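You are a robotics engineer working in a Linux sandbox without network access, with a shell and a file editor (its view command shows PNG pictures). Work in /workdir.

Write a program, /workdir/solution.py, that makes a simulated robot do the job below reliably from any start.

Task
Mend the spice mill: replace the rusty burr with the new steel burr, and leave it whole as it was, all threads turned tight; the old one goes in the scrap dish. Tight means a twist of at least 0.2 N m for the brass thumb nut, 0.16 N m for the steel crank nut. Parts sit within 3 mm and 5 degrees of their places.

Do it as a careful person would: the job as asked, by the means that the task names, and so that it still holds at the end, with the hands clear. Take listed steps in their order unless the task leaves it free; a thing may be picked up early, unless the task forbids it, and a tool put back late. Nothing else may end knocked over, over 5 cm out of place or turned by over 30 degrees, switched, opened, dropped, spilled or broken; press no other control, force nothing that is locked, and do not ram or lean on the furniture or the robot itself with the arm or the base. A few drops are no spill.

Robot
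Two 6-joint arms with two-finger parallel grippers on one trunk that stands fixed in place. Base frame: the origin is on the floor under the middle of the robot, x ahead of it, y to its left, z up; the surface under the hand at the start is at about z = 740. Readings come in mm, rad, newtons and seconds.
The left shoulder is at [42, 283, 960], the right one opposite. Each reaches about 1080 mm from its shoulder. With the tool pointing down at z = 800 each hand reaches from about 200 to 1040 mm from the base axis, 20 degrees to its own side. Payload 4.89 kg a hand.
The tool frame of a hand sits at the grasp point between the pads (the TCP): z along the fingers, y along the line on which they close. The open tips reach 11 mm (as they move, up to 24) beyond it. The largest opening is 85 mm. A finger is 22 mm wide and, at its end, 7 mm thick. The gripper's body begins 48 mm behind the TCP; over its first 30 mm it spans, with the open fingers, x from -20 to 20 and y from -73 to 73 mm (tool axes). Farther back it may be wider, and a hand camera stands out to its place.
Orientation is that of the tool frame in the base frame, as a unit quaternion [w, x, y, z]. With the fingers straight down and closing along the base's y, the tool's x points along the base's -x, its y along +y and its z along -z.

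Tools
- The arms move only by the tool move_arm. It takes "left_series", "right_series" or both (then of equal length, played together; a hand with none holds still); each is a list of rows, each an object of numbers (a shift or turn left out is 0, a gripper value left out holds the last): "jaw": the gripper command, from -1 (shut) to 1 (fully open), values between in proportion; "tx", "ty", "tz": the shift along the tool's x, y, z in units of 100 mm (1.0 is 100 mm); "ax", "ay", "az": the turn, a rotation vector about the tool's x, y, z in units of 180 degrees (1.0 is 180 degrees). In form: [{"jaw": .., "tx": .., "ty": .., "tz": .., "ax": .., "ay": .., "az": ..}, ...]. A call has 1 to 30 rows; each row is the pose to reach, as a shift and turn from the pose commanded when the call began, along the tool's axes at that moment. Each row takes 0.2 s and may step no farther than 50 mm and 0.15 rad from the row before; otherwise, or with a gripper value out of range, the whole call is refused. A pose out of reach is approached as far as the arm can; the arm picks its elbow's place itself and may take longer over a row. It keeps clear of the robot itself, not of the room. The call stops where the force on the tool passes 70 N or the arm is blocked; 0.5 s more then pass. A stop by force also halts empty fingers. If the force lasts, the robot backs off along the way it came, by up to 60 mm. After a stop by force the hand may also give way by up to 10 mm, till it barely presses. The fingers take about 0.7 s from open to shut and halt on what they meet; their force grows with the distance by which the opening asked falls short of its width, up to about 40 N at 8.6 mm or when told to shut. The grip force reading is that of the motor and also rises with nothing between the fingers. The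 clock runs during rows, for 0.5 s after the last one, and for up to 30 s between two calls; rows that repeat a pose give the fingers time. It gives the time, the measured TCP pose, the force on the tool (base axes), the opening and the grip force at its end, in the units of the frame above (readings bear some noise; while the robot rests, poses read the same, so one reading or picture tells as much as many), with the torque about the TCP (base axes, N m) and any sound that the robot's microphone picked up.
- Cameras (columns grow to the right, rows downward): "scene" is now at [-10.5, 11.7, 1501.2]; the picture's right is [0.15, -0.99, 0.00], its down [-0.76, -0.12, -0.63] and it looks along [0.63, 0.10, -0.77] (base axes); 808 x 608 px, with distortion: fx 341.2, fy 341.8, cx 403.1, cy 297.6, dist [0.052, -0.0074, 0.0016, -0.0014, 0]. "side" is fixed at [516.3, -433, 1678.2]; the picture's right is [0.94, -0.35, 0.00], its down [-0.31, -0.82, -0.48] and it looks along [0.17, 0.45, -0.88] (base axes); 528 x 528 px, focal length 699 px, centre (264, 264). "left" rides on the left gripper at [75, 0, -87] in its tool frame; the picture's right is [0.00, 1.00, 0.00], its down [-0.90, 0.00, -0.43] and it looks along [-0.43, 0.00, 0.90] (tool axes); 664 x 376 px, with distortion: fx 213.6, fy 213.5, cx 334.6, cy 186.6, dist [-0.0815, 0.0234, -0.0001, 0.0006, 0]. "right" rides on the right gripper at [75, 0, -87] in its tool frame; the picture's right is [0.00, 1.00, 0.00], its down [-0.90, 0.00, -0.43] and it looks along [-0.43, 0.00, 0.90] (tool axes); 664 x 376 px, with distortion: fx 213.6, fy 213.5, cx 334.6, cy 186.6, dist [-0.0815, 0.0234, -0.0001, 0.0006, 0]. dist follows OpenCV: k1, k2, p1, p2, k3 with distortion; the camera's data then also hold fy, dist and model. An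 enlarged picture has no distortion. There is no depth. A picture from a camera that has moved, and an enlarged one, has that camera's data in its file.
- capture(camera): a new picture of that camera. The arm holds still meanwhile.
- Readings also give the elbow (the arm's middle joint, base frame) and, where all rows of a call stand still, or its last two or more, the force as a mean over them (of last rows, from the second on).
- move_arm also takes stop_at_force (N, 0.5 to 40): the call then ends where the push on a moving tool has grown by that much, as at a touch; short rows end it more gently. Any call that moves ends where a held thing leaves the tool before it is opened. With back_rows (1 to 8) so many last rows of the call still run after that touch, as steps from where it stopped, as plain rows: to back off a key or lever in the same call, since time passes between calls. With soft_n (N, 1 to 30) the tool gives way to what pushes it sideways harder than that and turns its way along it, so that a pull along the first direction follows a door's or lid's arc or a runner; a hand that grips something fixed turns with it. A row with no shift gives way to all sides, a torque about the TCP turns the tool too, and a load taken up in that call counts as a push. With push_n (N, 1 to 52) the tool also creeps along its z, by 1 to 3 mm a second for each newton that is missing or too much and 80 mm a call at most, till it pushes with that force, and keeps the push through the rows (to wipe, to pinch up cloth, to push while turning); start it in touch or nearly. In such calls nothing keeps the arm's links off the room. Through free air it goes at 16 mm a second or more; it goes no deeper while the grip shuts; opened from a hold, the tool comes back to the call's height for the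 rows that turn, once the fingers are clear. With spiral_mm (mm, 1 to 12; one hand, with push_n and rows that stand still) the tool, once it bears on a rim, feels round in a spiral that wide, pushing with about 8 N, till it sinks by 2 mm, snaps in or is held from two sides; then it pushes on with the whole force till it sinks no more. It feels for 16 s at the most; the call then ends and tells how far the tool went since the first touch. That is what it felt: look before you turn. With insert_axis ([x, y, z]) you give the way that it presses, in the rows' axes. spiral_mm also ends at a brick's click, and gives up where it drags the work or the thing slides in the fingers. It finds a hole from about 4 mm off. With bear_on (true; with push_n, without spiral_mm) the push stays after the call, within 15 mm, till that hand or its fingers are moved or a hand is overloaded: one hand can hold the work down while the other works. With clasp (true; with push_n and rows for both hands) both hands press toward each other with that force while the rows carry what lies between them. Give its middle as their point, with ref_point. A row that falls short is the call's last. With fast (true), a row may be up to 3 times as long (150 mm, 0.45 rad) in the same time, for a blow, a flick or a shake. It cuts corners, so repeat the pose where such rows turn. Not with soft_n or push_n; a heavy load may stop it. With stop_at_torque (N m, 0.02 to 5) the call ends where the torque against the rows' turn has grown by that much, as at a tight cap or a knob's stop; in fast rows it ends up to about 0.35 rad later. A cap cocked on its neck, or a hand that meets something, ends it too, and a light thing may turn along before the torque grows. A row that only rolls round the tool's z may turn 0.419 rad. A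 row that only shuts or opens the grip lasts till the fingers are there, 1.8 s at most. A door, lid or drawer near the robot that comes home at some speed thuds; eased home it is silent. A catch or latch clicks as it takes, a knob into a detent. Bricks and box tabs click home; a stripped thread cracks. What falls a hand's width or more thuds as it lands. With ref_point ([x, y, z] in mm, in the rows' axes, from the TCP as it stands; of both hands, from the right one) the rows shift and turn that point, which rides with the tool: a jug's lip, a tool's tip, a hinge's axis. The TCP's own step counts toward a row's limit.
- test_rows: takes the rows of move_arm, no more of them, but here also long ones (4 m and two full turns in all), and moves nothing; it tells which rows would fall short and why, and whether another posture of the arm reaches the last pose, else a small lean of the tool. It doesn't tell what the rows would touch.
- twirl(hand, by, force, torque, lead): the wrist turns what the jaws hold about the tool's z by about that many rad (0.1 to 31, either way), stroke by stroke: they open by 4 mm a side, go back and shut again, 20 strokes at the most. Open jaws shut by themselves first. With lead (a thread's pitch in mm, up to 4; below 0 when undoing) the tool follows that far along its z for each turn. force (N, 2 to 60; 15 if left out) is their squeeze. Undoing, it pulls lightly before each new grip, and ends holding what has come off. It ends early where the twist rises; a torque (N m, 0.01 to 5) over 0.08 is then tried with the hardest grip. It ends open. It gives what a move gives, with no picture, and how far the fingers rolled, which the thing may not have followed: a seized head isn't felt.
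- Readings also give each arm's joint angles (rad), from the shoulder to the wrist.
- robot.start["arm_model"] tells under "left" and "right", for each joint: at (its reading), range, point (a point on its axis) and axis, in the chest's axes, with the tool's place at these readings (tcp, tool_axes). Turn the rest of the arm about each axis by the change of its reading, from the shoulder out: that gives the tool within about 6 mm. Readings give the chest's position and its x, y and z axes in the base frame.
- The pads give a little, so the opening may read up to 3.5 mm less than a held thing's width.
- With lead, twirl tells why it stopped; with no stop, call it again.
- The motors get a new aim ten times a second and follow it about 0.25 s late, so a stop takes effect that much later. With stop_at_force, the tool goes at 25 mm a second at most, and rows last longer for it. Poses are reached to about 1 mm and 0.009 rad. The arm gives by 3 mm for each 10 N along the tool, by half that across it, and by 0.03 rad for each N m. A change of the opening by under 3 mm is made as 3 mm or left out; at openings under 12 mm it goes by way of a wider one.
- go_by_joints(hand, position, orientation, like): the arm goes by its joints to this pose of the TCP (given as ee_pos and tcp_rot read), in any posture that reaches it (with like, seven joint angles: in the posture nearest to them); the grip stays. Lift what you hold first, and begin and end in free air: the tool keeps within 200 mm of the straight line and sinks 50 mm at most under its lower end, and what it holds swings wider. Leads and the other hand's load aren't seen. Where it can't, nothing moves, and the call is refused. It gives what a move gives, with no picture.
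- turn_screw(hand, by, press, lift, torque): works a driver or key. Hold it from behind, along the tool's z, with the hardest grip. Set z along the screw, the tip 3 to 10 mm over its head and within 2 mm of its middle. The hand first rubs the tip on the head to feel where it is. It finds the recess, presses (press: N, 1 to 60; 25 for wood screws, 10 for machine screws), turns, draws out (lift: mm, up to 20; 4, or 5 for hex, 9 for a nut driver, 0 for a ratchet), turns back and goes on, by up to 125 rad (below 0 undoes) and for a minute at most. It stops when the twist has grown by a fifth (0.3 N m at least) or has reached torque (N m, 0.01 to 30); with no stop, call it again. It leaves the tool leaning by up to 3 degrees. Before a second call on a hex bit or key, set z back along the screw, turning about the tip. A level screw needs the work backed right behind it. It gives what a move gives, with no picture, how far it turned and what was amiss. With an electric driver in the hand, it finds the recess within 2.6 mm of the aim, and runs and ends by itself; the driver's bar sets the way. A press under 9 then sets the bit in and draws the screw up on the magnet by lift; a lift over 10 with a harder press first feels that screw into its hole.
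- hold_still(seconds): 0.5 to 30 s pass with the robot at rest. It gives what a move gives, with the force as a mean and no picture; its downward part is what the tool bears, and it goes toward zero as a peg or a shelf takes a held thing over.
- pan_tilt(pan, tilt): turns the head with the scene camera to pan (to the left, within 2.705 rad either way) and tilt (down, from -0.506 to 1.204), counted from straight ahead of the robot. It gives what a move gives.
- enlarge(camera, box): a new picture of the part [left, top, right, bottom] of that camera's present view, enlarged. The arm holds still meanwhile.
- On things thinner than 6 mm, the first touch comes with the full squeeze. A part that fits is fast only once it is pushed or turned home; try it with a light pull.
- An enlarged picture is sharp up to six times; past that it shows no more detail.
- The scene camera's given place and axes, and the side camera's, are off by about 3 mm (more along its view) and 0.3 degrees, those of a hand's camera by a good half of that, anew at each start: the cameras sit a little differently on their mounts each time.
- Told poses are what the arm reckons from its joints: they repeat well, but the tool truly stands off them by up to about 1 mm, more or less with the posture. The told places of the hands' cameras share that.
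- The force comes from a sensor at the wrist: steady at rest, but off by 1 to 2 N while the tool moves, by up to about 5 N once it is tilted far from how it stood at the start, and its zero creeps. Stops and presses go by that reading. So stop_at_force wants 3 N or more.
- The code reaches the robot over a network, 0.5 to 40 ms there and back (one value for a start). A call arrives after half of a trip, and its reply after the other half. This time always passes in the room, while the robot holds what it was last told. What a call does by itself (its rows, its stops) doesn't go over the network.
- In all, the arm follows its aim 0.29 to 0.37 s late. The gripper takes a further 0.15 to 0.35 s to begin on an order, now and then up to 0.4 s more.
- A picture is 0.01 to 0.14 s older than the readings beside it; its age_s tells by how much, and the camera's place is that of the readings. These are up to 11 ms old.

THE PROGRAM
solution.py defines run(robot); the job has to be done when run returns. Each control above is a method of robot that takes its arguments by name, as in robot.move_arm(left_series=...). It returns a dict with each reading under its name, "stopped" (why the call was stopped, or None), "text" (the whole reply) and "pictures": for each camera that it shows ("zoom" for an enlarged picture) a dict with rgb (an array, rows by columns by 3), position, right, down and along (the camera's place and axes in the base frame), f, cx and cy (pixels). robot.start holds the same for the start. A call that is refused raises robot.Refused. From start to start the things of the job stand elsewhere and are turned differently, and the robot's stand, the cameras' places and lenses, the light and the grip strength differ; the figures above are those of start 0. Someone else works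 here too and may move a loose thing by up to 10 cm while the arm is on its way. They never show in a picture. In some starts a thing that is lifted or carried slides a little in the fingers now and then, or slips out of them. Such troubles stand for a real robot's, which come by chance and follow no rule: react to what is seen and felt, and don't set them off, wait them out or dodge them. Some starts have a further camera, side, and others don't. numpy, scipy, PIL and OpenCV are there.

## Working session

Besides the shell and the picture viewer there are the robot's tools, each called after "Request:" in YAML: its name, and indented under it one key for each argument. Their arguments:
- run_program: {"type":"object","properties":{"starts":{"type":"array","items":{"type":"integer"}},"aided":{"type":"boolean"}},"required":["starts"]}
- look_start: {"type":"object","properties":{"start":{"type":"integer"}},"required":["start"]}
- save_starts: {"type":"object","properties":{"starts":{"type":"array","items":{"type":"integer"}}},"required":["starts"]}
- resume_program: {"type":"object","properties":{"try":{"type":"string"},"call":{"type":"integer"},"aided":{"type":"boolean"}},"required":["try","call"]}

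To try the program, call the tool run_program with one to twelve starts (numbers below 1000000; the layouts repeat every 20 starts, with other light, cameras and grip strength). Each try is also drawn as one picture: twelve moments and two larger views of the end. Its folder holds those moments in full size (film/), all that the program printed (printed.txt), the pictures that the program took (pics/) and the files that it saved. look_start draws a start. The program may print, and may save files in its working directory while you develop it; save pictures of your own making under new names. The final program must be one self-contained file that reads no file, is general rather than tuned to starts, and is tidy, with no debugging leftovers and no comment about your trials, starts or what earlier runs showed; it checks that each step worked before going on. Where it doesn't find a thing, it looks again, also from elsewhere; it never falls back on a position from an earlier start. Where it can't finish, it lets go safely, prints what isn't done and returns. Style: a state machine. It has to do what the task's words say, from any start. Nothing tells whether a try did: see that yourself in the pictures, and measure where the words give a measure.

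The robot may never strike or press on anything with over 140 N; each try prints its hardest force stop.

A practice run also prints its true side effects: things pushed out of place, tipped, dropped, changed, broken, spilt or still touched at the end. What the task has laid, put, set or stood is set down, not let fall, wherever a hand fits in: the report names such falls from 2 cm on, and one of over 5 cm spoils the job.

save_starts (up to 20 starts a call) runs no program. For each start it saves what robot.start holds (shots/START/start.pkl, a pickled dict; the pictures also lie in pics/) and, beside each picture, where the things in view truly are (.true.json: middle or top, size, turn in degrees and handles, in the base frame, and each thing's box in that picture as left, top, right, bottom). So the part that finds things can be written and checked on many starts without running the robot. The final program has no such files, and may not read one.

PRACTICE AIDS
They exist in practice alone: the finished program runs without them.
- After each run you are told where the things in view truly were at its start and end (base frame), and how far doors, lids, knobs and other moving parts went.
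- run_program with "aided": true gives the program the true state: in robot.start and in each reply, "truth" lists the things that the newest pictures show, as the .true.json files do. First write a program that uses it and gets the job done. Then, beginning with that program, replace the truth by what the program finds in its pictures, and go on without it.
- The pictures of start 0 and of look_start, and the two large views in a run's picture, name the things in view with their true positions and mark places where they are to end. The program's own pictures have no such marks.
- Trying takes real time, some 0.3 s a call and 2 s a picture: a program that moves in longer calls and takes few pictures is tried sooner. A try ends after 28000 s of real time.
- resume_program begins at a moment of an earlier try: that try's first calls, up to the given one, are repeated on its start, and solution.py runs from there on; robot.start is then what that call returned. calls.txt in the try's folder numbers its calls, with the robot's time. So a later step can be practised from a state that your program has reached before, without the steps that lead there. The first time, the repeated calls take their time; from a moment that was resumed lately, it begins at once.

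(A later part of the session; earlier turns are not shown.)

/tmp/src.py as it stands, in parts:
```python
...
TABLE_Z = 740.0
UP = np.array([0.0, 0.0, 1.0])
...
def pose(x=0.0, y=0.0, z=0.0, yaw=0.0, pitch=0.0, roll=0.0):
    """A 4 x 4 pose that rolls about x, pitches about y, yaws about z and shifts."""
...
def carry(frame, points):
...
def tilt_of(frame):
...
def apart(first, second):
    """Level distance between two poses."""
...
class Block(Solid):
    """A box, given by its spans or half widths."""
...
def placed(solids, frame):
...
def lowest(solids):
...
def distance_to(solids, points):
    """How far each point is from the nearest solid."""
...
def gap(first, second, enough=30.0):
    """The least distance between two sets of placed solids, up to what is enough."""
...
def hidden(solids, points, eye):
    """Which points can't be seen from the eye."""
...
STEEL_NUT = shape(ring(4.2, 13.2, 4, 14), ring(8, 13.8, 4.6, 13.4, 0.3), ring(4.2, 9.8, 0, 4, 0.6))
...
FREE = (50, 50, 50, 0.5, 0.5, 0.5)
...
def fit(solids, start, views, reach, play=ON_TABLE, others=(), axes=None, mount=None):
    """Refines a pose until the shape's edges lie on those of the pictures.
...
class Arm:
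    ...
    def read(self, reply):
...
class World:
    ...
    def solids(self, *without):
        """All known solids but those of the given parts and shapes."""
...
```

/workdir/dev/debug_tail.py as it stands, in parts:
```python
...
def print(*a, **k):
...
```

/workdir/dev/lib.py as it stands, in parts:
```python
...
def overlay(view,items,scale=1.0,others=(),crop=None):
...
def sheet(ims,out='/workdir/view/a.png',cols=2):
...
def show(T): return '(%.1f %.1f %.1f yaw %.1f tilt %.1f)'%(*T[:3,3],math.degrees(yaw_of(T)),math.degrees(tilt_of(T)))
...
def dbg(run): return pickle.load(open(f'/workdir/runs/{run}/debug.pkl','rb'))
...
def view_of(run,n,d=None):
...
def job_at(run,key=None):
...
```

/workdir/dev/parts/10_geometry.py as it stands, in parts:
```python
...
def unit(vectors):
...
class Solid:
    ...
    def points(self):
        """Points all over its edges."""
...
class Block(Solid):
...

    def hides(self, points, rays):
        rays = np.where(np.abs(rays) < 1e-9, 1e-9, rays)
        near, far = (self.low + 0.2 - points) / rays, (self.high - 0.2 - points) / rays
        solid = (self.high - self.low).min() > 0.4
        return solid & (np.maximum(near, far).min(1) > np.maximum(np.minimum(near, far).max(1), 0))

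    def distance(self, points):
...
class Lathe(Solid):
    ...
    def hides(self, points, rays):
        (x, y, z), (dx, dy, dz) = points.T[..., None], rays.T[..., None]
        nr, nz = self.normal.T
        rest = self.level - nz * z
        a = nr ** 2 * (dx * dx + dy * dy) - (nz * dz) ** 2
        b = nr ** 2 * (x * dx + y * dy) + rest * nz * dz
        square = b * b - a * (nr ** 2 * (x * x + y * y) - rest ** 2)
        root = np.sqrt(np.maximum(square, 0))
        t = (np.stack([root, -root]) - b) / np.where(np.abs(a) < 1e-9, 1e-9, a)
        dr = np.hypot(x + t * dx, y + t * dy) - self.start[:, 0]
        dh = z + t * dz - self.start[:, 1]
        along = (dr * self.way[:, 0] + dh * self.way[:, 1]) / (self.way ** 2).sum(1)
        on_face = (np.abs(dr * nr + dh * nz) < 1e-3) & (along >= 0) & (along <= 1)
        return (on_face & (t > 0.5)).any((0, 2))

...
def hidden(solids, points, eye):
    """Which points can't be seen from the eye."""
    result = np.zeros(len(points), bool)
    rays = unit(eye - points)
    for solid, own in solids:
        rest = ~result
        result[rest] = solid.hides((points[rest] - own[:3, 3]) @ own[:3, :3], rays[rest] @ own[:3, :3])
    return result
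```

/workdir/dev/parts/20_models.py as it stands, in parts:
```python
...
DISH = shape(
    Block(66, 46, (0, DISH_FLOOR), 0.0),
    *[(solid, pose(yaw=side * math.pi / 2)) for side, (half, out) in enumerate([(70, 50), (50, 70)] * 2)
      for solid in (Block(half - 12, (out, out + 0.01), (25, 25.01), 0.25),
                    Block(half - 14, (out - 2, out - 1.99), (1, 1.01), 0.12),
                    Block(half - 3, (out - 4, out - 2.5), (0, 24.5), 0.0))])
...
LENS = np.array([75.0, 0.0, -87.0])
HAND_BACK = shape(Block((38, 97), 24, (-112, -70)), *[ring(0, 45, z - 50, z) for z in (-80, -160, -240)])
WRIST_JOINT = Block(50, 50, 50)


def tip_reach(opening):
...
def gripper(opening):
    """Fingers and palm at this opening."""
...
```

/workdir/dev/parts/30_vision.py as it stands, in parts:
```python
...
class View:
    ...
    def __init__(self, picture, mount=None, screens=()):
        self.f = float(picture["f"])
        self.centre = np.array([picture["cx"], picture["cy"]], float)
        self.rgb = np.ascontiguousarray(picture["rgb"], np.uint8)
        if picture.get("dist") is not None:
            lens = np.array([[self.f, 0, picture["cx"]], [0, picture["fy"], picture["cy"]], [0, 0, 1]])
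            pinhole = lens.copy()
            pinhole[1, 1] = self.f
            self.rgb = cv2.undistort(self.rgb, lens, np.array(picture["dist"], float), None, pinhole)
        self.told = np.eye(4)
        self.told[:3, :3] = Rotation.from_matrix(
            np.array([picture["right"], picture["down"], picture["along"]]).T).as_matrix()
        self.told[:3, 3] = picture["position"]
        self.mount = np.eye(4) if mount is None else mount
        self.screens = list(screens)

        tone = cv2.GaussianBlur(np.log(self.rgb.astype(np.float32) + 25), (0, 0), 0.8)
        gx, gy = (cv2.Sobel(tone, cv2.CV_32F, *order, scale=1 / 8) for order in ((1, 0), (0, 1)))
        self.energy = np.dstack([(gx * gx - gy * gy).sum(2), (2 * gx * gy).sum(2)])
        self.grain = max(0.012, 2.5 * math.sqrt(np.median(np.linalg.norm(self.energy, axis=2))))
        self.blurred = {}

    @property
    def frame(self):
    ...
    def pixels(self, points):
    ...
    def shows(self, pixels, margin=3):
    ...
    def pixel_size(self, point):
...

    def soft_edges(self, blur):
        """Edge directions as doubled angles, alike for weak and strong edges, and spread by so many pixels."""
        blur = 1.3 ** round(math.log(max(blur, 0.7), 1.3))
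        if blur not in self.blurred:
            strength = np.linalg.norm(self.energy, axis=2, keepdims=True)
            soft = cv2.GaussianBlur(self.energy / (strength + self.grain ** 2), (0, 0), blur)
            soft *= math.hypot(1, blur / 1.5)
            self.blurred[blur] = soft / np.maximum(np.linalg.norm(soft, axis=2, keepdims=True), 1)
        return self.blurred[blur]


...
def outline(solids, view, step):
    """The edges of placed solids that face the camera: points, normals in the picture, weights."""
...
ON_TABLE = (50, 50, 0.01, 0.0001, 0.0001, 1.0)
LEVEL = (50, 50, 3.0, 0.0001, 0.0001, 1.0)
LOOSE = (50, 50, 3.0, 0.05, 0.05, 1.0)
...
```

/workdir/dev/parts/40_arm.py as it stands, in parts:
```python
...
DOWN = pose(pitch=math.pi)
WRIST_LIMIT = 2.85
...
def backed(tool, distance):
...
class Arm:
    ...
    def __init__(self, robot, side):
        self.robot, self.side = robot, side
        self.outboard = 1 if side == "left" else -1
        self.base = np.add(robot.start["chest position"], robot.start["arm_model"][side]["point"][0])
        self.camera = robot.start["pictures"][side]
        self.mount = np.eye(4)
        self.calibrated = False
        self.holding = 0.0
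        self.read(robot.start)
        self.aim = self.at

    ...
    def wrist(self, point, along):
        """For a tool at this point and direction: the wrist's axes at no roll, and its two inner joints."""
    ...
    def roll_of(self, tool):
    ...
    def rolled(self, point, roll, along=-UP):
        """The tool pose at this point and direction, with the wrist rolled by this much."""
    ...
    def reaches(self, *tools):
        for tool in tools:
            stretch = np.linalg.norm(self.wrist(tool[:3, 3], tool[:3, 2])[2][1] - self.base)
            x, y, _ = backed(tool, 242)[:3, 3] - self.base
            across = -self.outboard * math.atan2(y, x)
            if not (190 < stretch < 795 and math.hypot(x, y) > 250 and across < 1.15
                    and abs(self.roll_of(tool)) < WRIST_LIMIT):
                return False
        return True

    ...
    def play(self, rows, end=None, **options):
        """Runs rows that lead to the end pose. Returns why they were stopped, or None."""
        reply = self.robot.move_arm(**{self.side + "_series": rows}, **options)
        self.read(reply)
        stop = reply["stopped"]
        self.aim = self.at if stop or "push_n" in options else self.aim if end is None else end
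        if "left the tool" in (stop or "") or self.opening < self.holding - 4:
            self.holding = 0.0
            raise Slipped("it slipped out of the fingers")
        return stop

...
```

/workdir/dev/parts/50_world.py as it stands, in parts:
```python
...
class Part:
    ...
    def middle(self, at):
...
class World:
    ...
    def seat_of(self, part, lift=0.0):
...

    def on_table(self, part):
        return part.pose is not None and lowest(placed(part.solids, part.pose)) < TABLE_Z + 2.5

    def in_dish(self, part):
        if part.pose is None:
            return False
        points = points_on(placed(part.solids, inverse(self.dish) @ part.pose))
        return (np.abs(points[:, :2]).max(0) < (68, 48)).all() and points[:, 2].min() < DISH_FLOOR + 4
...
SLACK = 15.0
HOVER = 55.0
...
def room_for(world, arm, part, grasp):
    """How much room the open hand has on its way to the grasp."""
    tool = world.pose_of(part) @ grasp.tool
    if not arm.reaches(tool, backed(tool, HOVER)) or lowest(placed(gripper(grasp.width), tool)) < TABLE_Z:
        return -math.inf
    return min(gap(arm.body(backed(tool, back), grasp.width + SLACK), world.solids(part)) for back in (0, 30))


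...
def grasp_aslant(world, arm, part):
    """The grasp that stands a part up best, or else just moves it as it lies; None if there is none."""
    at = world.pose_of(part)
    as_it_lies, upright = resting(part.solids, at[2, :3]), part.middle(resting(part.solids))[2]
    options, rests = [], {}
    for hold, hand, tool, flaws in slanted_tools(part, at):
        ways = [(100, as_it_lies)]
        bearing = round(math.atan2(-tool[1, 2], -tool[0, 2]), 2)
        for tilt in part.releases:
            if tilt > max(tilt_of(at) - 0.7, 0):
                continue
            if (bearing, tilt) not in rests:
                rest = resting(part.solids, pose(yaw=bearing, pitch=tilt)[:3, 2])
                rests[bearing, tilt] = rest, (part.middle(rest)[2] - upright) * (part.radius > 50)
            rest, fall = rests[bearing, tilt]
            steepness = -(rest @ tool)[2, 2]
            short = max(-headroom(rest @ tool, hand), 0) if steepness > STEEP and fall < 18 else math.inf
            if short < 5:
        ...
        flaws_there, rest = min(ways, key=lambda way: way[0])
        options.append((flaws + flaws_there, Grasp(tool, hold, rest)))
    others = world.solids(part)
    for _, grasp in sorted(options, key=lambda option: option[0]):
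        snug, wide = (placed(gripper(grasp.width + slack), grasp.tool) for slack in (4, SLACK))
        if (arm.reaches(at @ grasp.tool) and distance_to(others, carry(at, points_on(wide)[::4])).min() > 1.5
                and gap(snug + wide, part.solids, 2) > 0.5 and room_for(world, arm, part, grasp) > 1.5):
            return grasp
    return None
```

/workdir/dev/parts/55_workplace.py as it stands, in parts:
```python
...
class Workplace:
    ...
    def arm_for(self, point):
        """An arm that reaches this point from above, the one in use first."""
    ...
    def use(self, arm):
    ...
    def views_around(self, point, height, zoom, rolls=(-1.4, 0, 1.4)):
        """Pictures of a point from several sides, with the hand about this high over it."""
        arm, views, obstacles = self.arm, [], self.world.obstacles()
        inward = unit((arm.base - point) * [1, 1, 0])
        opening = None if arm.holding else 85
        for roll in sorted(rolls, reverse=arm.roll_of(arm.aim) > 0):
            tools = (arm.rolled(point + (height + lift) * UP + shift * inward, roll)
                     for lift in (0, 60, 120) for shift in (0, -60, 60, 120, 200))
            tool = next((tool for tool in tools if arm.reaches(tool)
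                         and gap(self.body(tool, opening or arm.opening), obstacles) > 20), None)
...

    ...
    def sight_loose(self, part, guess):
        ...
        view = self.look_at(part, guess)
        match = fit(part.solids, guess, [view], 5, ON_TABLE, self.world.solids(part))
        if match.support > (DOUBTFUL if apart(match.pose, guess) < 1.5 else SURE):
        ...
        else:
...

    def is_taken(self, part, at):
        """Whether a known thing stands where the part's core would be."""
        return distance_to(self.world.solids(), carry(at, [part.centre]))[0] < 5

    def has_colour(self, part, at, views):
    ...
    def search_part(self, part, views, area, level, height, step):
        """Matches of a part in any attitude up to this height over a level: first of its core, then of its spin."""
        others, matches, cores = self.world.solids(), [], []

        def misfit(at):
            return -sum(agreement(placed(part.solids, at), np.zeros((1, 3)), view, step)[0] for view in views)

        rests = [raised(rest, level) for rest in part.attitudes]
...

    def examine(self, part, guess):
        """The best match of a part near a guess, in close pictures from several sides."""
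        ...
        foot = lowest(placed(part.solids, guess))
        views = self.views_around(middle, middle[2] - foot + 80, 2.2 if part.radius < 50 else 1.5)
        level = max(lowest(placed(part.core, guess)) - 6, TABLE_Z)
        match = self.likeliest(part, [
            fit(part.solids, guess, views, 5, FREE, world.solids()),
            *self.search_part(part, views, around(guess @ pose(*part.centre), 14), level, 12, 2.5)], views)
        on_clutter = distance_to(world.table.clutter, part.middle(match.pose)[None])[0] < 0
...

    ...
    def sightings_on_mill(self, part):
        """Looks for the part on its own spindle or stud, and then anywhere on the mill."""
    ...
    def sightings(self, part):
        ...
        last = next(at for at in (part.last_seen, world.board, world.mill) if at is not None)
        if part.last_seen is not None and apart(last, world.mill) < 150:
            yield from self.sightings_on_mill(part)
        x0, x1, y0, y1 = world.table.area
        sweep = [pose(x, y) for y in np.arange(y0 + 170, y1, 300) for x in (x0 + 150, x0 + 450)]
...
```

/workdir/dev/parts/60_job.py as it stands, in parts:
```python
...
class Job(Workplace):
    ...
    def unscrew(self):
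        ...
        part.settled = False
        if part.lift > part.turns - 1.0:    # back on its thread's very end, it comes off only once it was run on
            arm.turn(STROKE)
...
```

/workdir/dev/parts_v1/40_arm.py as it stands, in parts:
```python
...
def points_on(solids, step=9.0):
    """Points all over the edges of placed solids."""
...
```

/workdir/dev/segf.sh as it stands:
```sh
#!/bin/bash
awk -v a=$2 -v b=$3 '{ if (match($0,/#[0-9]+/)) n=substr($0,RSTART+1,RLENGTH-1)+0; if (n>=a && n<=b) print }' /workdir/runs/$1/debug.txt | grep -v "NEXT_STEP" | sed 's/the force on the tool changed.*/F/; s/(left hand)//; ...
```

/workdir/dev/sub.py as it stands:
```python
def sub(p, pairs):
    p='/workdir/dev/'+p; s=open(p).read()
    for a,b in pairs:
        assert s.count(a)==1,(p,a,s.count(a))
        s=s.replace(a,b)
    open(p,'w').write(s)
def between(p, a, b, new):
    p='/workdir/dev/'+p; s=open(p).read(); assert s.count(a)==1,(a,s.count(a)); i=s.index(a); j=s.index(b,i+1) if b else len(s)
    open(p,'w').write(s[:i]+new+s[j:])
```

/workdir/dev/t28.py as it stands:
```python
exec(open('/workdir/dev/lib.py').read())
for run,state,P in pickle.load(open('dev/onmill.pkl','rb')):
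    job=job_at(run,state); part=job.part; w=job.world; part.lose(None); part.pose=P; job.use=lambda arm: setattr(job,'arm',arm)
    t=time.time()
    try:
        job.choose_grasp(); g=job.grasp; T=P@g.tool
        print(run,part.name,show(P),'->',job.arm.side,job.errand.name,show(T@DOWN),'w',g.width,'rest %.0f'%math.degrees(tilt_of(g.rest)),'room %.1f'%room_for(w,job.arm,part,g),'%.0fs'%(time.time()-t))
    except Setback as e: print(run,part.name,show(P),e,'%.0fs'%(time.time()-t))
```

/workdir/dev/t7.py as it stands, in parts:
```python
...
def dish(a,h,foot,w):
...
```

View /workdir/view/a.png

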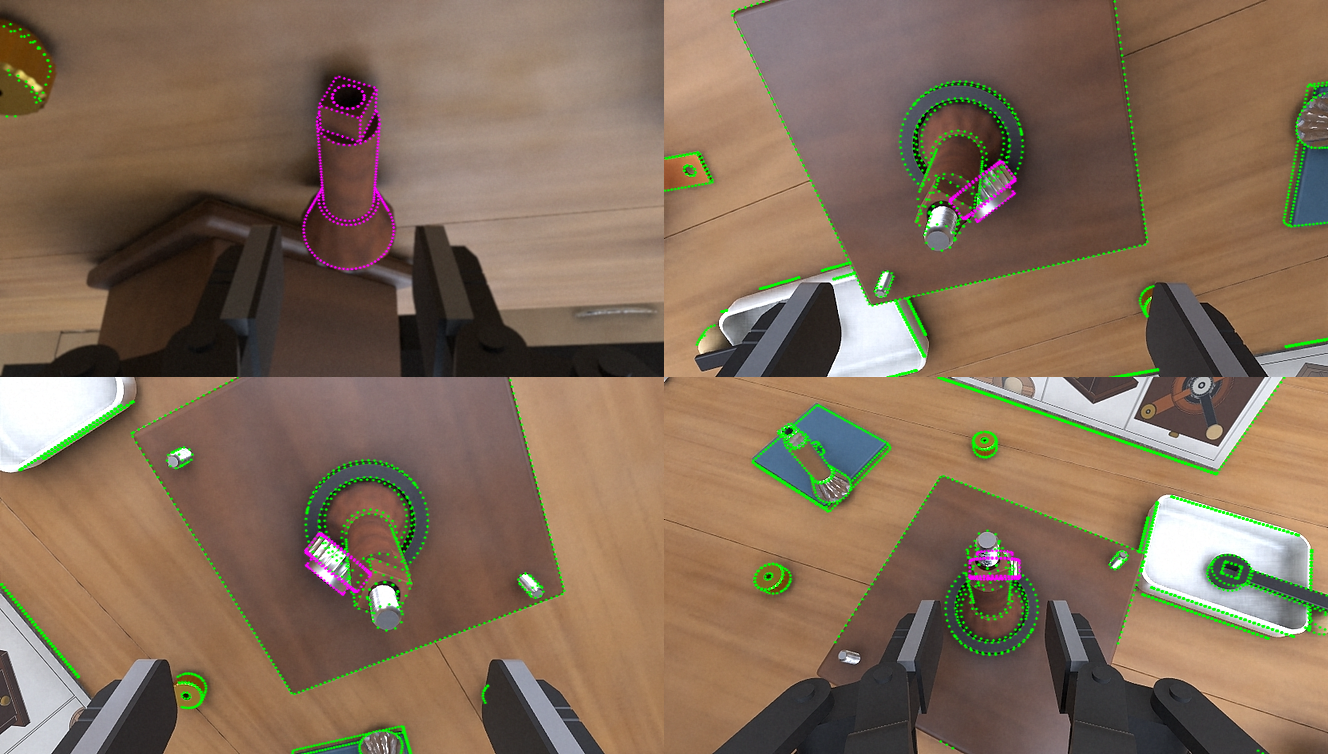

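```bash
cd /workdir && cat > /tmp/e.py <<'EOF'
exec(open('/workdir/dev/sub.py').read())
sub('parts/10_geometry.py',[
('''    def hides(self, points, rays):
        rays = np.where(np.abs(rays) < 1e-9, 1e-9, rays)
        near, far = (self.low + 0.2 - points) / rays, (self.high - 0.2 - points) / rays
        solid = (self.high - self.low).min() > 0.4
        return solid & (np.maximum(near, far).min(1) > np.maximum(np.minimum(near, far).max(1), 0))
''','''    def hides(self, points, rays, lengths):
        rays = np.where(np.abs(rays) < 1e-9, 1e-9, rays)
        near, far = (self.low + 0.2 - points) / rays, (self.high - 0.2 - points) / rays
        enter, leave = np.maximum(np.minimum(near, far).max(1), 0), np.maximum(near, far).min(1)
        return ((self.high - self.low).min() > 0.4) & (enter < leave) & (enter < lengths)
'''),
('''    def hides(self, points, rays):
        (x, y, z)''','''    def hides(self, points, rays, lengths):
        (x, y, z)'''),
('(on_face & (t > 0.5)).any((0, 2))','(on_face & (t > 0.5) & (t < lengths[:, None])).any((0, 2))'),
('''    rays = unit(eye - points)
''','''    rays, lengths = unit(eye - points), np.linalg.norm(eye - points, axis=1)
'''),
('''        result[rest] = solid.hides((points[rest] - own[:3, 3]) @ own[:3, :3], rays[rest] @ own[:3, :3])
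''','''        local = (points[rest] - own[:3, 3]) @ own[:3, :3]
        result[rest] = solid.hides(local, rays[rest] @ own[:3, :3], lengths[rest])
'''),
])
EOF
python3 /tmp/e.py; python3 dev/mkset.py 024; for s in "024_start13 247 323" "024_start18 156 235" "024_start9 51 100"; do set -- $s; echo "-- $1"; dev/segf.sh $1 $2 $3 200 | grep "search_part\|examined" | sed "s/'//g; s/\.[0-9] / /g" | head -7 | cut -c1-190; done
```

```text
59
-- 024_start13
 search_part 43s [(200 -63 739 y-14 t0.7) 0.70/0.67, (243 -75 775 y67 t71.2) 0.35/0.33, (204 -48 756 y152 t21.6) 0.32/0.29] pics [250, 252, 254]
 search_part 0s [] pics []
 examined (200 -63 739 y-14 t0.7) -> (200 -63 740 y-14 t0.0) 0.00/0.00
 search_part 0s [] pics []
 examined (243 -75 775 y67 t71.2) -> (243 -75 775 y67 t71.2) 0.00/0.00
 search_part 37s [(200 -63 739 y-14 t0.6) 0.73/0.71, (213 -60 739 y152 t12.0) 0.37/0.33, (166 -61 750 y-11 t45.1) 0.32/0.29] pics [256, 258, 260]
 search_part 0s [] pics []
-- 024_start18
 search_part 33s [(487 96 864 y59 t23.9) 0.32/0.30, (494 72 891 y-6 t70.6) 0.27/0.24, (498 133 907 y170 t110.1) 0.27/0.21] pics [159, 161, 163]
 search_part 15s [(481 87 867 y70 t34.6) 0.67/0.65, (481 87 867 y-109 t34.8) 0.65/0.64, (490 93 857 y58 t17.1) 0.31/0.27] pics [165, 167, 169]
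 examined (487 96 864 y59 t23.9) -> (487 96 864 y59 t23.9) 0.00/0.00
 search_part 32s [] pics [171, 173, 175]
 search_part 31s [] pics [177, 179, 181]
 search_part 36s [(513 301 719 y-106 t63.0) 0.46/0.14, (559 276 764 y81 t110.9) 0.24/0.18, (533 267 805 y5 t137.1) 0.20/0.18] pics [183, 185, 187]
 search_part 34s [] pics [189, 191, 193]
-- 024_start9
 search_part 19s [(449 -16 895 y20 t98.1) 0.55/0.36, (433 -23 891 y-159 t81.6) 0.46/0.36] pics [53, 55, 57]
 search_part 4s [(450 -17 892 y-161 t106.4) 0.41/0.34, (434 -24 887 y-163 t74.9) 0.40/0.31, (451 -4 899 y161 t55.7) 0.41/0.29] pics [60, 62, 64]
 examined (449 -16 895 y20 t98.1) -> (450 -17 893 y19 t103.8) 0.44/0.40
 search_part 13s [(724 90 740 y-28 t9.7) 0.46/0.44, (715 86 768 y150 t159.6) 0.39/0.34] pics [66, 68, 70]
 search_part 2s [(713 77 754 y150 t32.1) 0.38/0.29, (720 72 765 y-29 t144.1) 0.30/0.22] pics [73, 75, 77]
 examined (724 90 740 y-28 t9.7) -> (724 90 740 y-28 t9.7) 0.00/0.00
 search_part 11s [(577 291 731 y-53 t68.4) 0.58/0.37, (734 122 760 y-13 t87.7) 0.48/0.27, (718 127 767 y-9 t80.9) 0.55/0.19] pics [79, 81, 83]
```

```bash
cd /workdir && cat > /tmp/a.py <<'EOF'
exec(open('/workdir/dev/lib.py').read())
ims=[]
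for run,ns,c in (('024_start9',(53,55,57),(483,26,849)),('024_start12',(53,55,57),(444,129,865))):
    d=dbg(run); job=job_at(run,(51,'LOCATE')); w=job.world
    for n in ns:
        v=view_of(run,n,d); im=overlay(v,[],1.0,crop=(c,110)); ims.append(cv2.resize(im,None,fx=1.8,fy=1.8))
    if run=='024_start9':
        vs=[view_of(run,n,d) for n in ns]
        m=fit(STEEL_NUT,pose(484,27,842),vs,4,FREE,w.solids(w.steel_nut)); print(show(m.pose),m.support,m.weakest)
sheet(ims,cols=3)
EOF
python3 /tmp/a.py
```

```text
(483.0 26.4 842.7 yaw -0.2 tilt 8.0) 0.8103905630018172 0.7692539626899287
```

View /workdir/view/a.png

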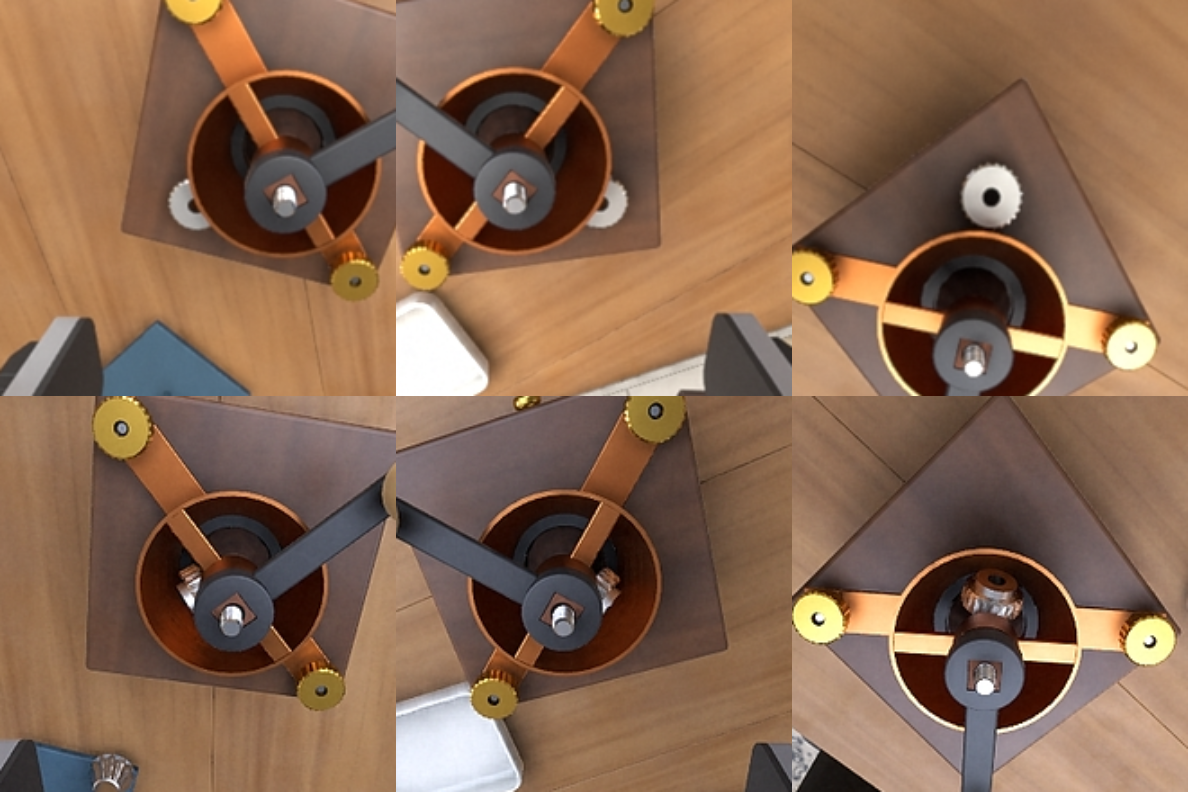

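```bash
cd /workdir && cat > /tmp/e.py <<'EOF'
exec(open('/workdir/dev/sub.py').read())
sub('parts/30_vision.py',[
('''        self.blurred = {}

''','''        self.unexplained = np.ones_like(gx)
        self.blurred = {}

'''),
('''    def soft_edges(self, blur):''','''    def explain(self, solids):
        """Takes the edges of known solids out of the soft edges, so that only other things stand out."""
        points = outline(solids, self, 2.5)[0]
        for point, pixel in zip(points, self.pixels(points)):
            if self.shows(pixel):
                cv2.circle(self.unexplained, pixel.round().astype(int), round(1 + 1.2 / self.pixel_size(point)), 0, -1)
        self.blurred = {}

    def soft_edges(self, blur):'''),
('''            soft = cv2.GaussianBlur(self.energy / (strength + self.grain ** 2), (0, 0), blur)
            soft *= math.hypot(1, blur / 1.5)
''','''            soft = self.energy / (strength + self.grain ** 2) * self.unexplained[..., None]
            soft = cv2.GaussianBlur(soft, (0, 0), blur) * math.hypot(1, blur / 1.5)
'''),
('''LEVEL = (''','''STAYED = (50, 50, 0.01, 0.0001, 0.0001, 0.08)
LEVEL = ('''),
])
sub('parts/40_arm.py',[
('''        self.holding = 0.0
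        self.read(robot.start)''','''        self.holding = 0.0
        self.balked = []            # leaning poses that proved to be out of reach
        self.read(robot.start)'''),
('''            stretch = np.linalg.norm(self.wrist(tool[:3, 3], tool[:3, 2])[2][1] - self.base)
            x, y, _ = backed(tool, 242)[:3, 3] - self.base
            across = -self.outboard * math.atan2(y, x)
            if not (190 < stretch < 795 and math.hypot(x, y) > 250 and across < 1.15
                    and abs(self.roll_of(tool)) < WRIST_LIMIT):
                return False
''','''            bend, elbow_end = self.wrist(tool[:3, 3], tool[:3, 2])[2]
            x, y, _ = backed(tool, 242)[:3, 3] - self.base
            across = -self.outboard * math.atan2(y, x)
            if not (190 < np.linalg.norm(elbow_end - self.base) < 795 and math.hypot(x, y) > 250 and across < 1.15
                    and bend[0] > 190 and abs(self.roll_of(tool)) < WRIST_LIMIT):
                return False
            if any(np.abs((tool - other)[:3, 2:] * [242, 1]).max() < 60 for other in self.balked):
                return False
'''),
('''        stop = reply["stopped"]
''','''        stop = reply["stopped"]
        if "out of reach" in reply["text"] and end is not None and tilt_of(end @ DOWN) > 0.3:
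            self.balked.append(end)
'''),
])
sub('parts/50_world.py',[
('''    def on_table(self, part):
        return part.pose is not None and lowest(placed(part.solids, part.pose)) < TABLE_Z + 2.5
''','''    def on_table(self, part):
        """Whether the part lies on the table and clear of the dish."""
        if part.pose is None:
            return False
        points = points_on(placed(part.solids, part.pose))
        return points[:, 2].min() < TABLE_Z + 2.5 and distance_to(placed(DISH, self.dish), points).min() > 5
'''),
('''    """How much room the open hand has on its way to the grasp."""''','''    """How much room the open hand has on its way to the grasp, less a margin behind the fingers."""'''),
('''    return min(gap(arm.body(backed(tool, back), grasp.width + SLACK), world.solids(part)) for back in (0, 30))
''','''    others, room = world.solids(part), math.inf
    for back in (0, HOVER / 2, HOVER):
        body = arm.body(backed(tool, back), grasp.width + SLACK)
        room = min(room, gap(body[:FINGER_SOLIDS], others), gap(body[FINGER_SOLIDS:], others) - 8)
    return room
'''),
('''    others = world.solids(part)
    for _, grasp in sorted(options, key=lambda option: option[0]):
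        snug, wide = (placed(gripper(grasp.width + slack), grasp.tool) for slack in (4, SLACK))
        if (arm.reaches(at @ grasp.tool) and distance_to(others, carry(at, points_on(wide)[::4])).min() > 1.5
                and gap(snug + wide, part.solids, 2) > 0.5 and room_for(world, arm, part, grasp) > 1.5):
            return grasp
    return None
''','''    others, least, best = world.solids(part), math.inf, None
    for flaws, grasp in sorted(options, key=lambda option: option[0]):
        if flaws >= least:
            break
        tool, centre = at @ grasp.tool, carry(at, [grasp.hold.centre])
        snug, wide = (placed(gripper(grasp.width + slack), grasp.tool) for slack in (4, SLACK))
        if not arm.reaches(tool) or hidden(others, centre, carry(backed(tool, HOVER), LENS))[0]:
            continue
        room = distance_to(others, carry(at, points_on(wide)[::4])).min()
        if room > 1.5 and flaws + max(12 - room, 0) < least and gap(snug + wide, part.solids, 2) > 0.5:
            room = room_for(world, arm, part, grasp)
            if room > 1.5 and flaws + max(12 - room, 0) < least:
                least, best = flaws + max(12 - room, 0), grasp
    return best
'''),
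])
sub('parts/20_models.py',[('WRIST_JOINT = Block(50, 50, 50)\n','WRIST_JOINT = Block(50, 50, 50)\nFINGER_SOLIDS = 6               # the fingers come first among the hand\'s solids\n')])
sub('parts/55_workplace.py',[
('''        inward = unit((arm.base - point) * [1, 1, 0])
''','''        inward, ahead = unit((arm.base - point) * [1, 1, 0]), np.array([1.0, 0, 0])
        shifts = [*np.outer((0, -60, 60, 120, 200), inward), *np.outer((70, 140), ahead)]
'''),
('''            tools = (arm.rolled(point + (height + lift) * UP + shift * inward, roll)
                     for lift in (0, 60, 120) for shift in (0, -60, 60, 120, 200))
''','''            tools = (arm.rolled(point + (height + lift) * UP + shift, roll)
                     for lift in (0, 60, 120) for shift in shifts)
'''),
('fit(part.solids, guess, [view], 5, ON_TABLE, self.world.solids(part))','fit(part.solids, guess, [view], 5, STAYED, self.world.solids(part))'),
('''        """Whether a known thing stands where the part's core would be."""
        return distance_to(self.world.solids(), carry(at, [part.centre]))[0] < 5
''','''        """Whether a known thing stands where the part's core would be; crank and hopper go round the spindle."""
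        centre = at @ pose(*part.centre)
        threaded = part.radius > 50 and apart(centre, self.world.mill) < 25
        return not threaded and distance_to(self.world.solids(), centre[None, :3, 3])[0] < 5
'''),
('''        others, matches, cores = self.world.solids(), [], []

''','''        others, matches, cores = self.world.solids(), [], []
        for view in views:
            view.explain(others)

'''),
('''        views = self.views_around(middle, middle[2] - foot + 80, 2.2 if part.radius < 50 else 1.5)
        level = max(lowest(placed(part.core, guess)) - 6, TABLE_Z)
''','''        self.use(self.arm_for(middle + 100 * UP))
        views = self.views_around(middle, middle[2] - foot + 80, 2.2 if part.radius < 50 else 1.5)
        level = max(lowest(placed(part.core, guess)) - 8, TABLE_Z)
'''),
('level, 12, 2.5)], views)','level, 18, 2.5)], views)'),
('''        if part.last_seen is not None and apart(last, world.mill) < 150:
            yield from self.sightings_on_mill(part)
''','''        if part.last_seen is not None:
            solids = placed(part.solids, last)
            if apart(last, world.seat_of(part)) > 10 and (lowest(solids) < TABLE_Z + 8 or gap(solids, world.solids()) < 3):
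                yield self.examine(part, last)
            if apart(last, world.mill) < 150:
                yield from self.sightings_on_mill(part)
'''),
])
sub('parts/60_job.py',[
('''        if part.lift > part.turns - 1.0:    # back on its thread's very end, it comes off only once it was run on''',
 '''        if part.lift > 1.5:         # a nut that fell back on its thread jams unless it is first run on a little'''),
])
EOF
python3 /tmp/e.py; sed -i 's/job=job_at(run,state); part=job.part; w=job.world; part.lose(None)$/job=job_at(run,state); part=job.part; w=job.world; part.lose(None); job.use=lambda a: None/' dev/t26.py; python3 dev/t28.py; (python3 dev/t26.py 0 cr,st,br,ho,ru 024 > /tmp/o0.txt 2>&1 &  python3 dev/t26.py 1 cr,st,br,ho,ru 024 > /tmp/o1.txt 2>&1; wait; sort -n /tmp/o0.txt /tmp/o1.txt | cut -c1-110)
```

```text
020_start14 steel crank nut (396.2 208.3 888.3 yaw 89.2 tilt 0.0) -> left TABLE (396.2 208.3 913.3 yaw -23.3 tilt 0.0) w 27.5 rest 0 room 4.2 1s
020_start16 steel crank nut (531.2 -28.3 884.9 yaw 30.4 tilt 9.8) -> left TABLE (536.7 -26.0 910.4 yaw -157.2 tilt 14.8) w 27.5 rest 0 room 1.8 18s
020_start19 steel crank nut (493.1 167.3 855.9 yaw 0.0 tilt 177.7) -> left TABLE (502.7 164.5 867.2 yaw -21.6 tilt 49.4) w 27.5 rest 90 room 3.7 2s
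020_start4 crank (4.0 -6.3 740.0 yaw 8.2 tilt 0.0) -> left TABLE (94.7 5.7 772.3 yaw 3.1 tilt 40.0) w 26 rest 0 room 22.0 2s
020_start8 crank (612.6 218.3 930.9 yaw -53.1 tilt 58.1) -> left TABLE (652.1 165.0 893.5 yaw 125.9 tilt 23.1) w 26 rest 0 room 11.6 2s
020_start9 crank (438.0 -9.6 929.9 yaw -68.3 tilt 57.7) -> left TABLE (456.3 -72.8 894.0 yaw 95.1 tilt 17.7) w 26 rest 0 room 9.8 3s
    ms=job.search_part(part,vs,*((around(w.mill,105),TABLE_Z+102,90) if onmill else (around(at,170),TABLE_Z,20
    ms=job.search_part(part,vs,*((around(w.mill,105),TABLE_Z+102,90) if onmill else (around(at,170),TABLE_Z,20
  File "/workdir/dev/t26.py", line 16, in <module>
  File "/workdir/dev/t26.py", line 16, in <module>
  File "src", line 1382, in search_part
  File "src", line 1382, in search_part
  File "src", line 378, in soft_edges
  File "src", line 378, in soft_edges
  File "src", line 521, in agreement
  File "src", line 521, in agreement
  File "src", line 547, in <genexpr>
  File "src", line 547, in <genexpr>
  File "src", line 547, in guesses
  File "src", line 547, in guesses
  File "src", line 563, in search
  File "src", line 563, in search
Traceback (most recent call last):
Traceback (most recent call last):
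ValueError: operands could not be broadcast together with shapes (377,664,2) (377,664,3,1) 
ValueError: operands could not be broadcast together with shapes (377,664,2) (377,664,3,1) 
```

```bash
cd /workdir && grep -n "unexplained" dev/parts/*.py && wc -l dev/parts/*.py && cat dev/build.sh
```

```text
dev/parts/30_vision.py:28:        self.unexplained = np.ones_like(gx)
dev/parts/30_vision.py:57:                cv2.circle(self.unexplained, pixel.round().astype(int), round(1 + 1.2 / self.pixel_size(point)), 0, -1)
dev/parts/30_vision.py:65:            soft = self.energy / (strength + self.grain ** 2) * self.unexplained[..., None]
  236 dev/parts/10_geometry.py
   77 dev/parts/20_models.py
  311 dev/parts/30_vision.py
  223 dev/parts/40_arm.py
  280 dev/parts/50_world.py
  336 dev/parts/55_workplace.py
  513 dev/parts/60_job.py
 1976 total
#!/bin/bash
# build.sh [final | extra python line for the debug tail]
cd /workdir
if [ "$1" == final ]; then cat dev/parts/*.py > solution.py; else cat dev/parts/*.py dev/debug_tail.py > solution.py; echo "$1" >> solution.py; fi
python3 -c "import ast;ast.parse(open('/workdir/solution.py').read())" && wc -l solution.py
```

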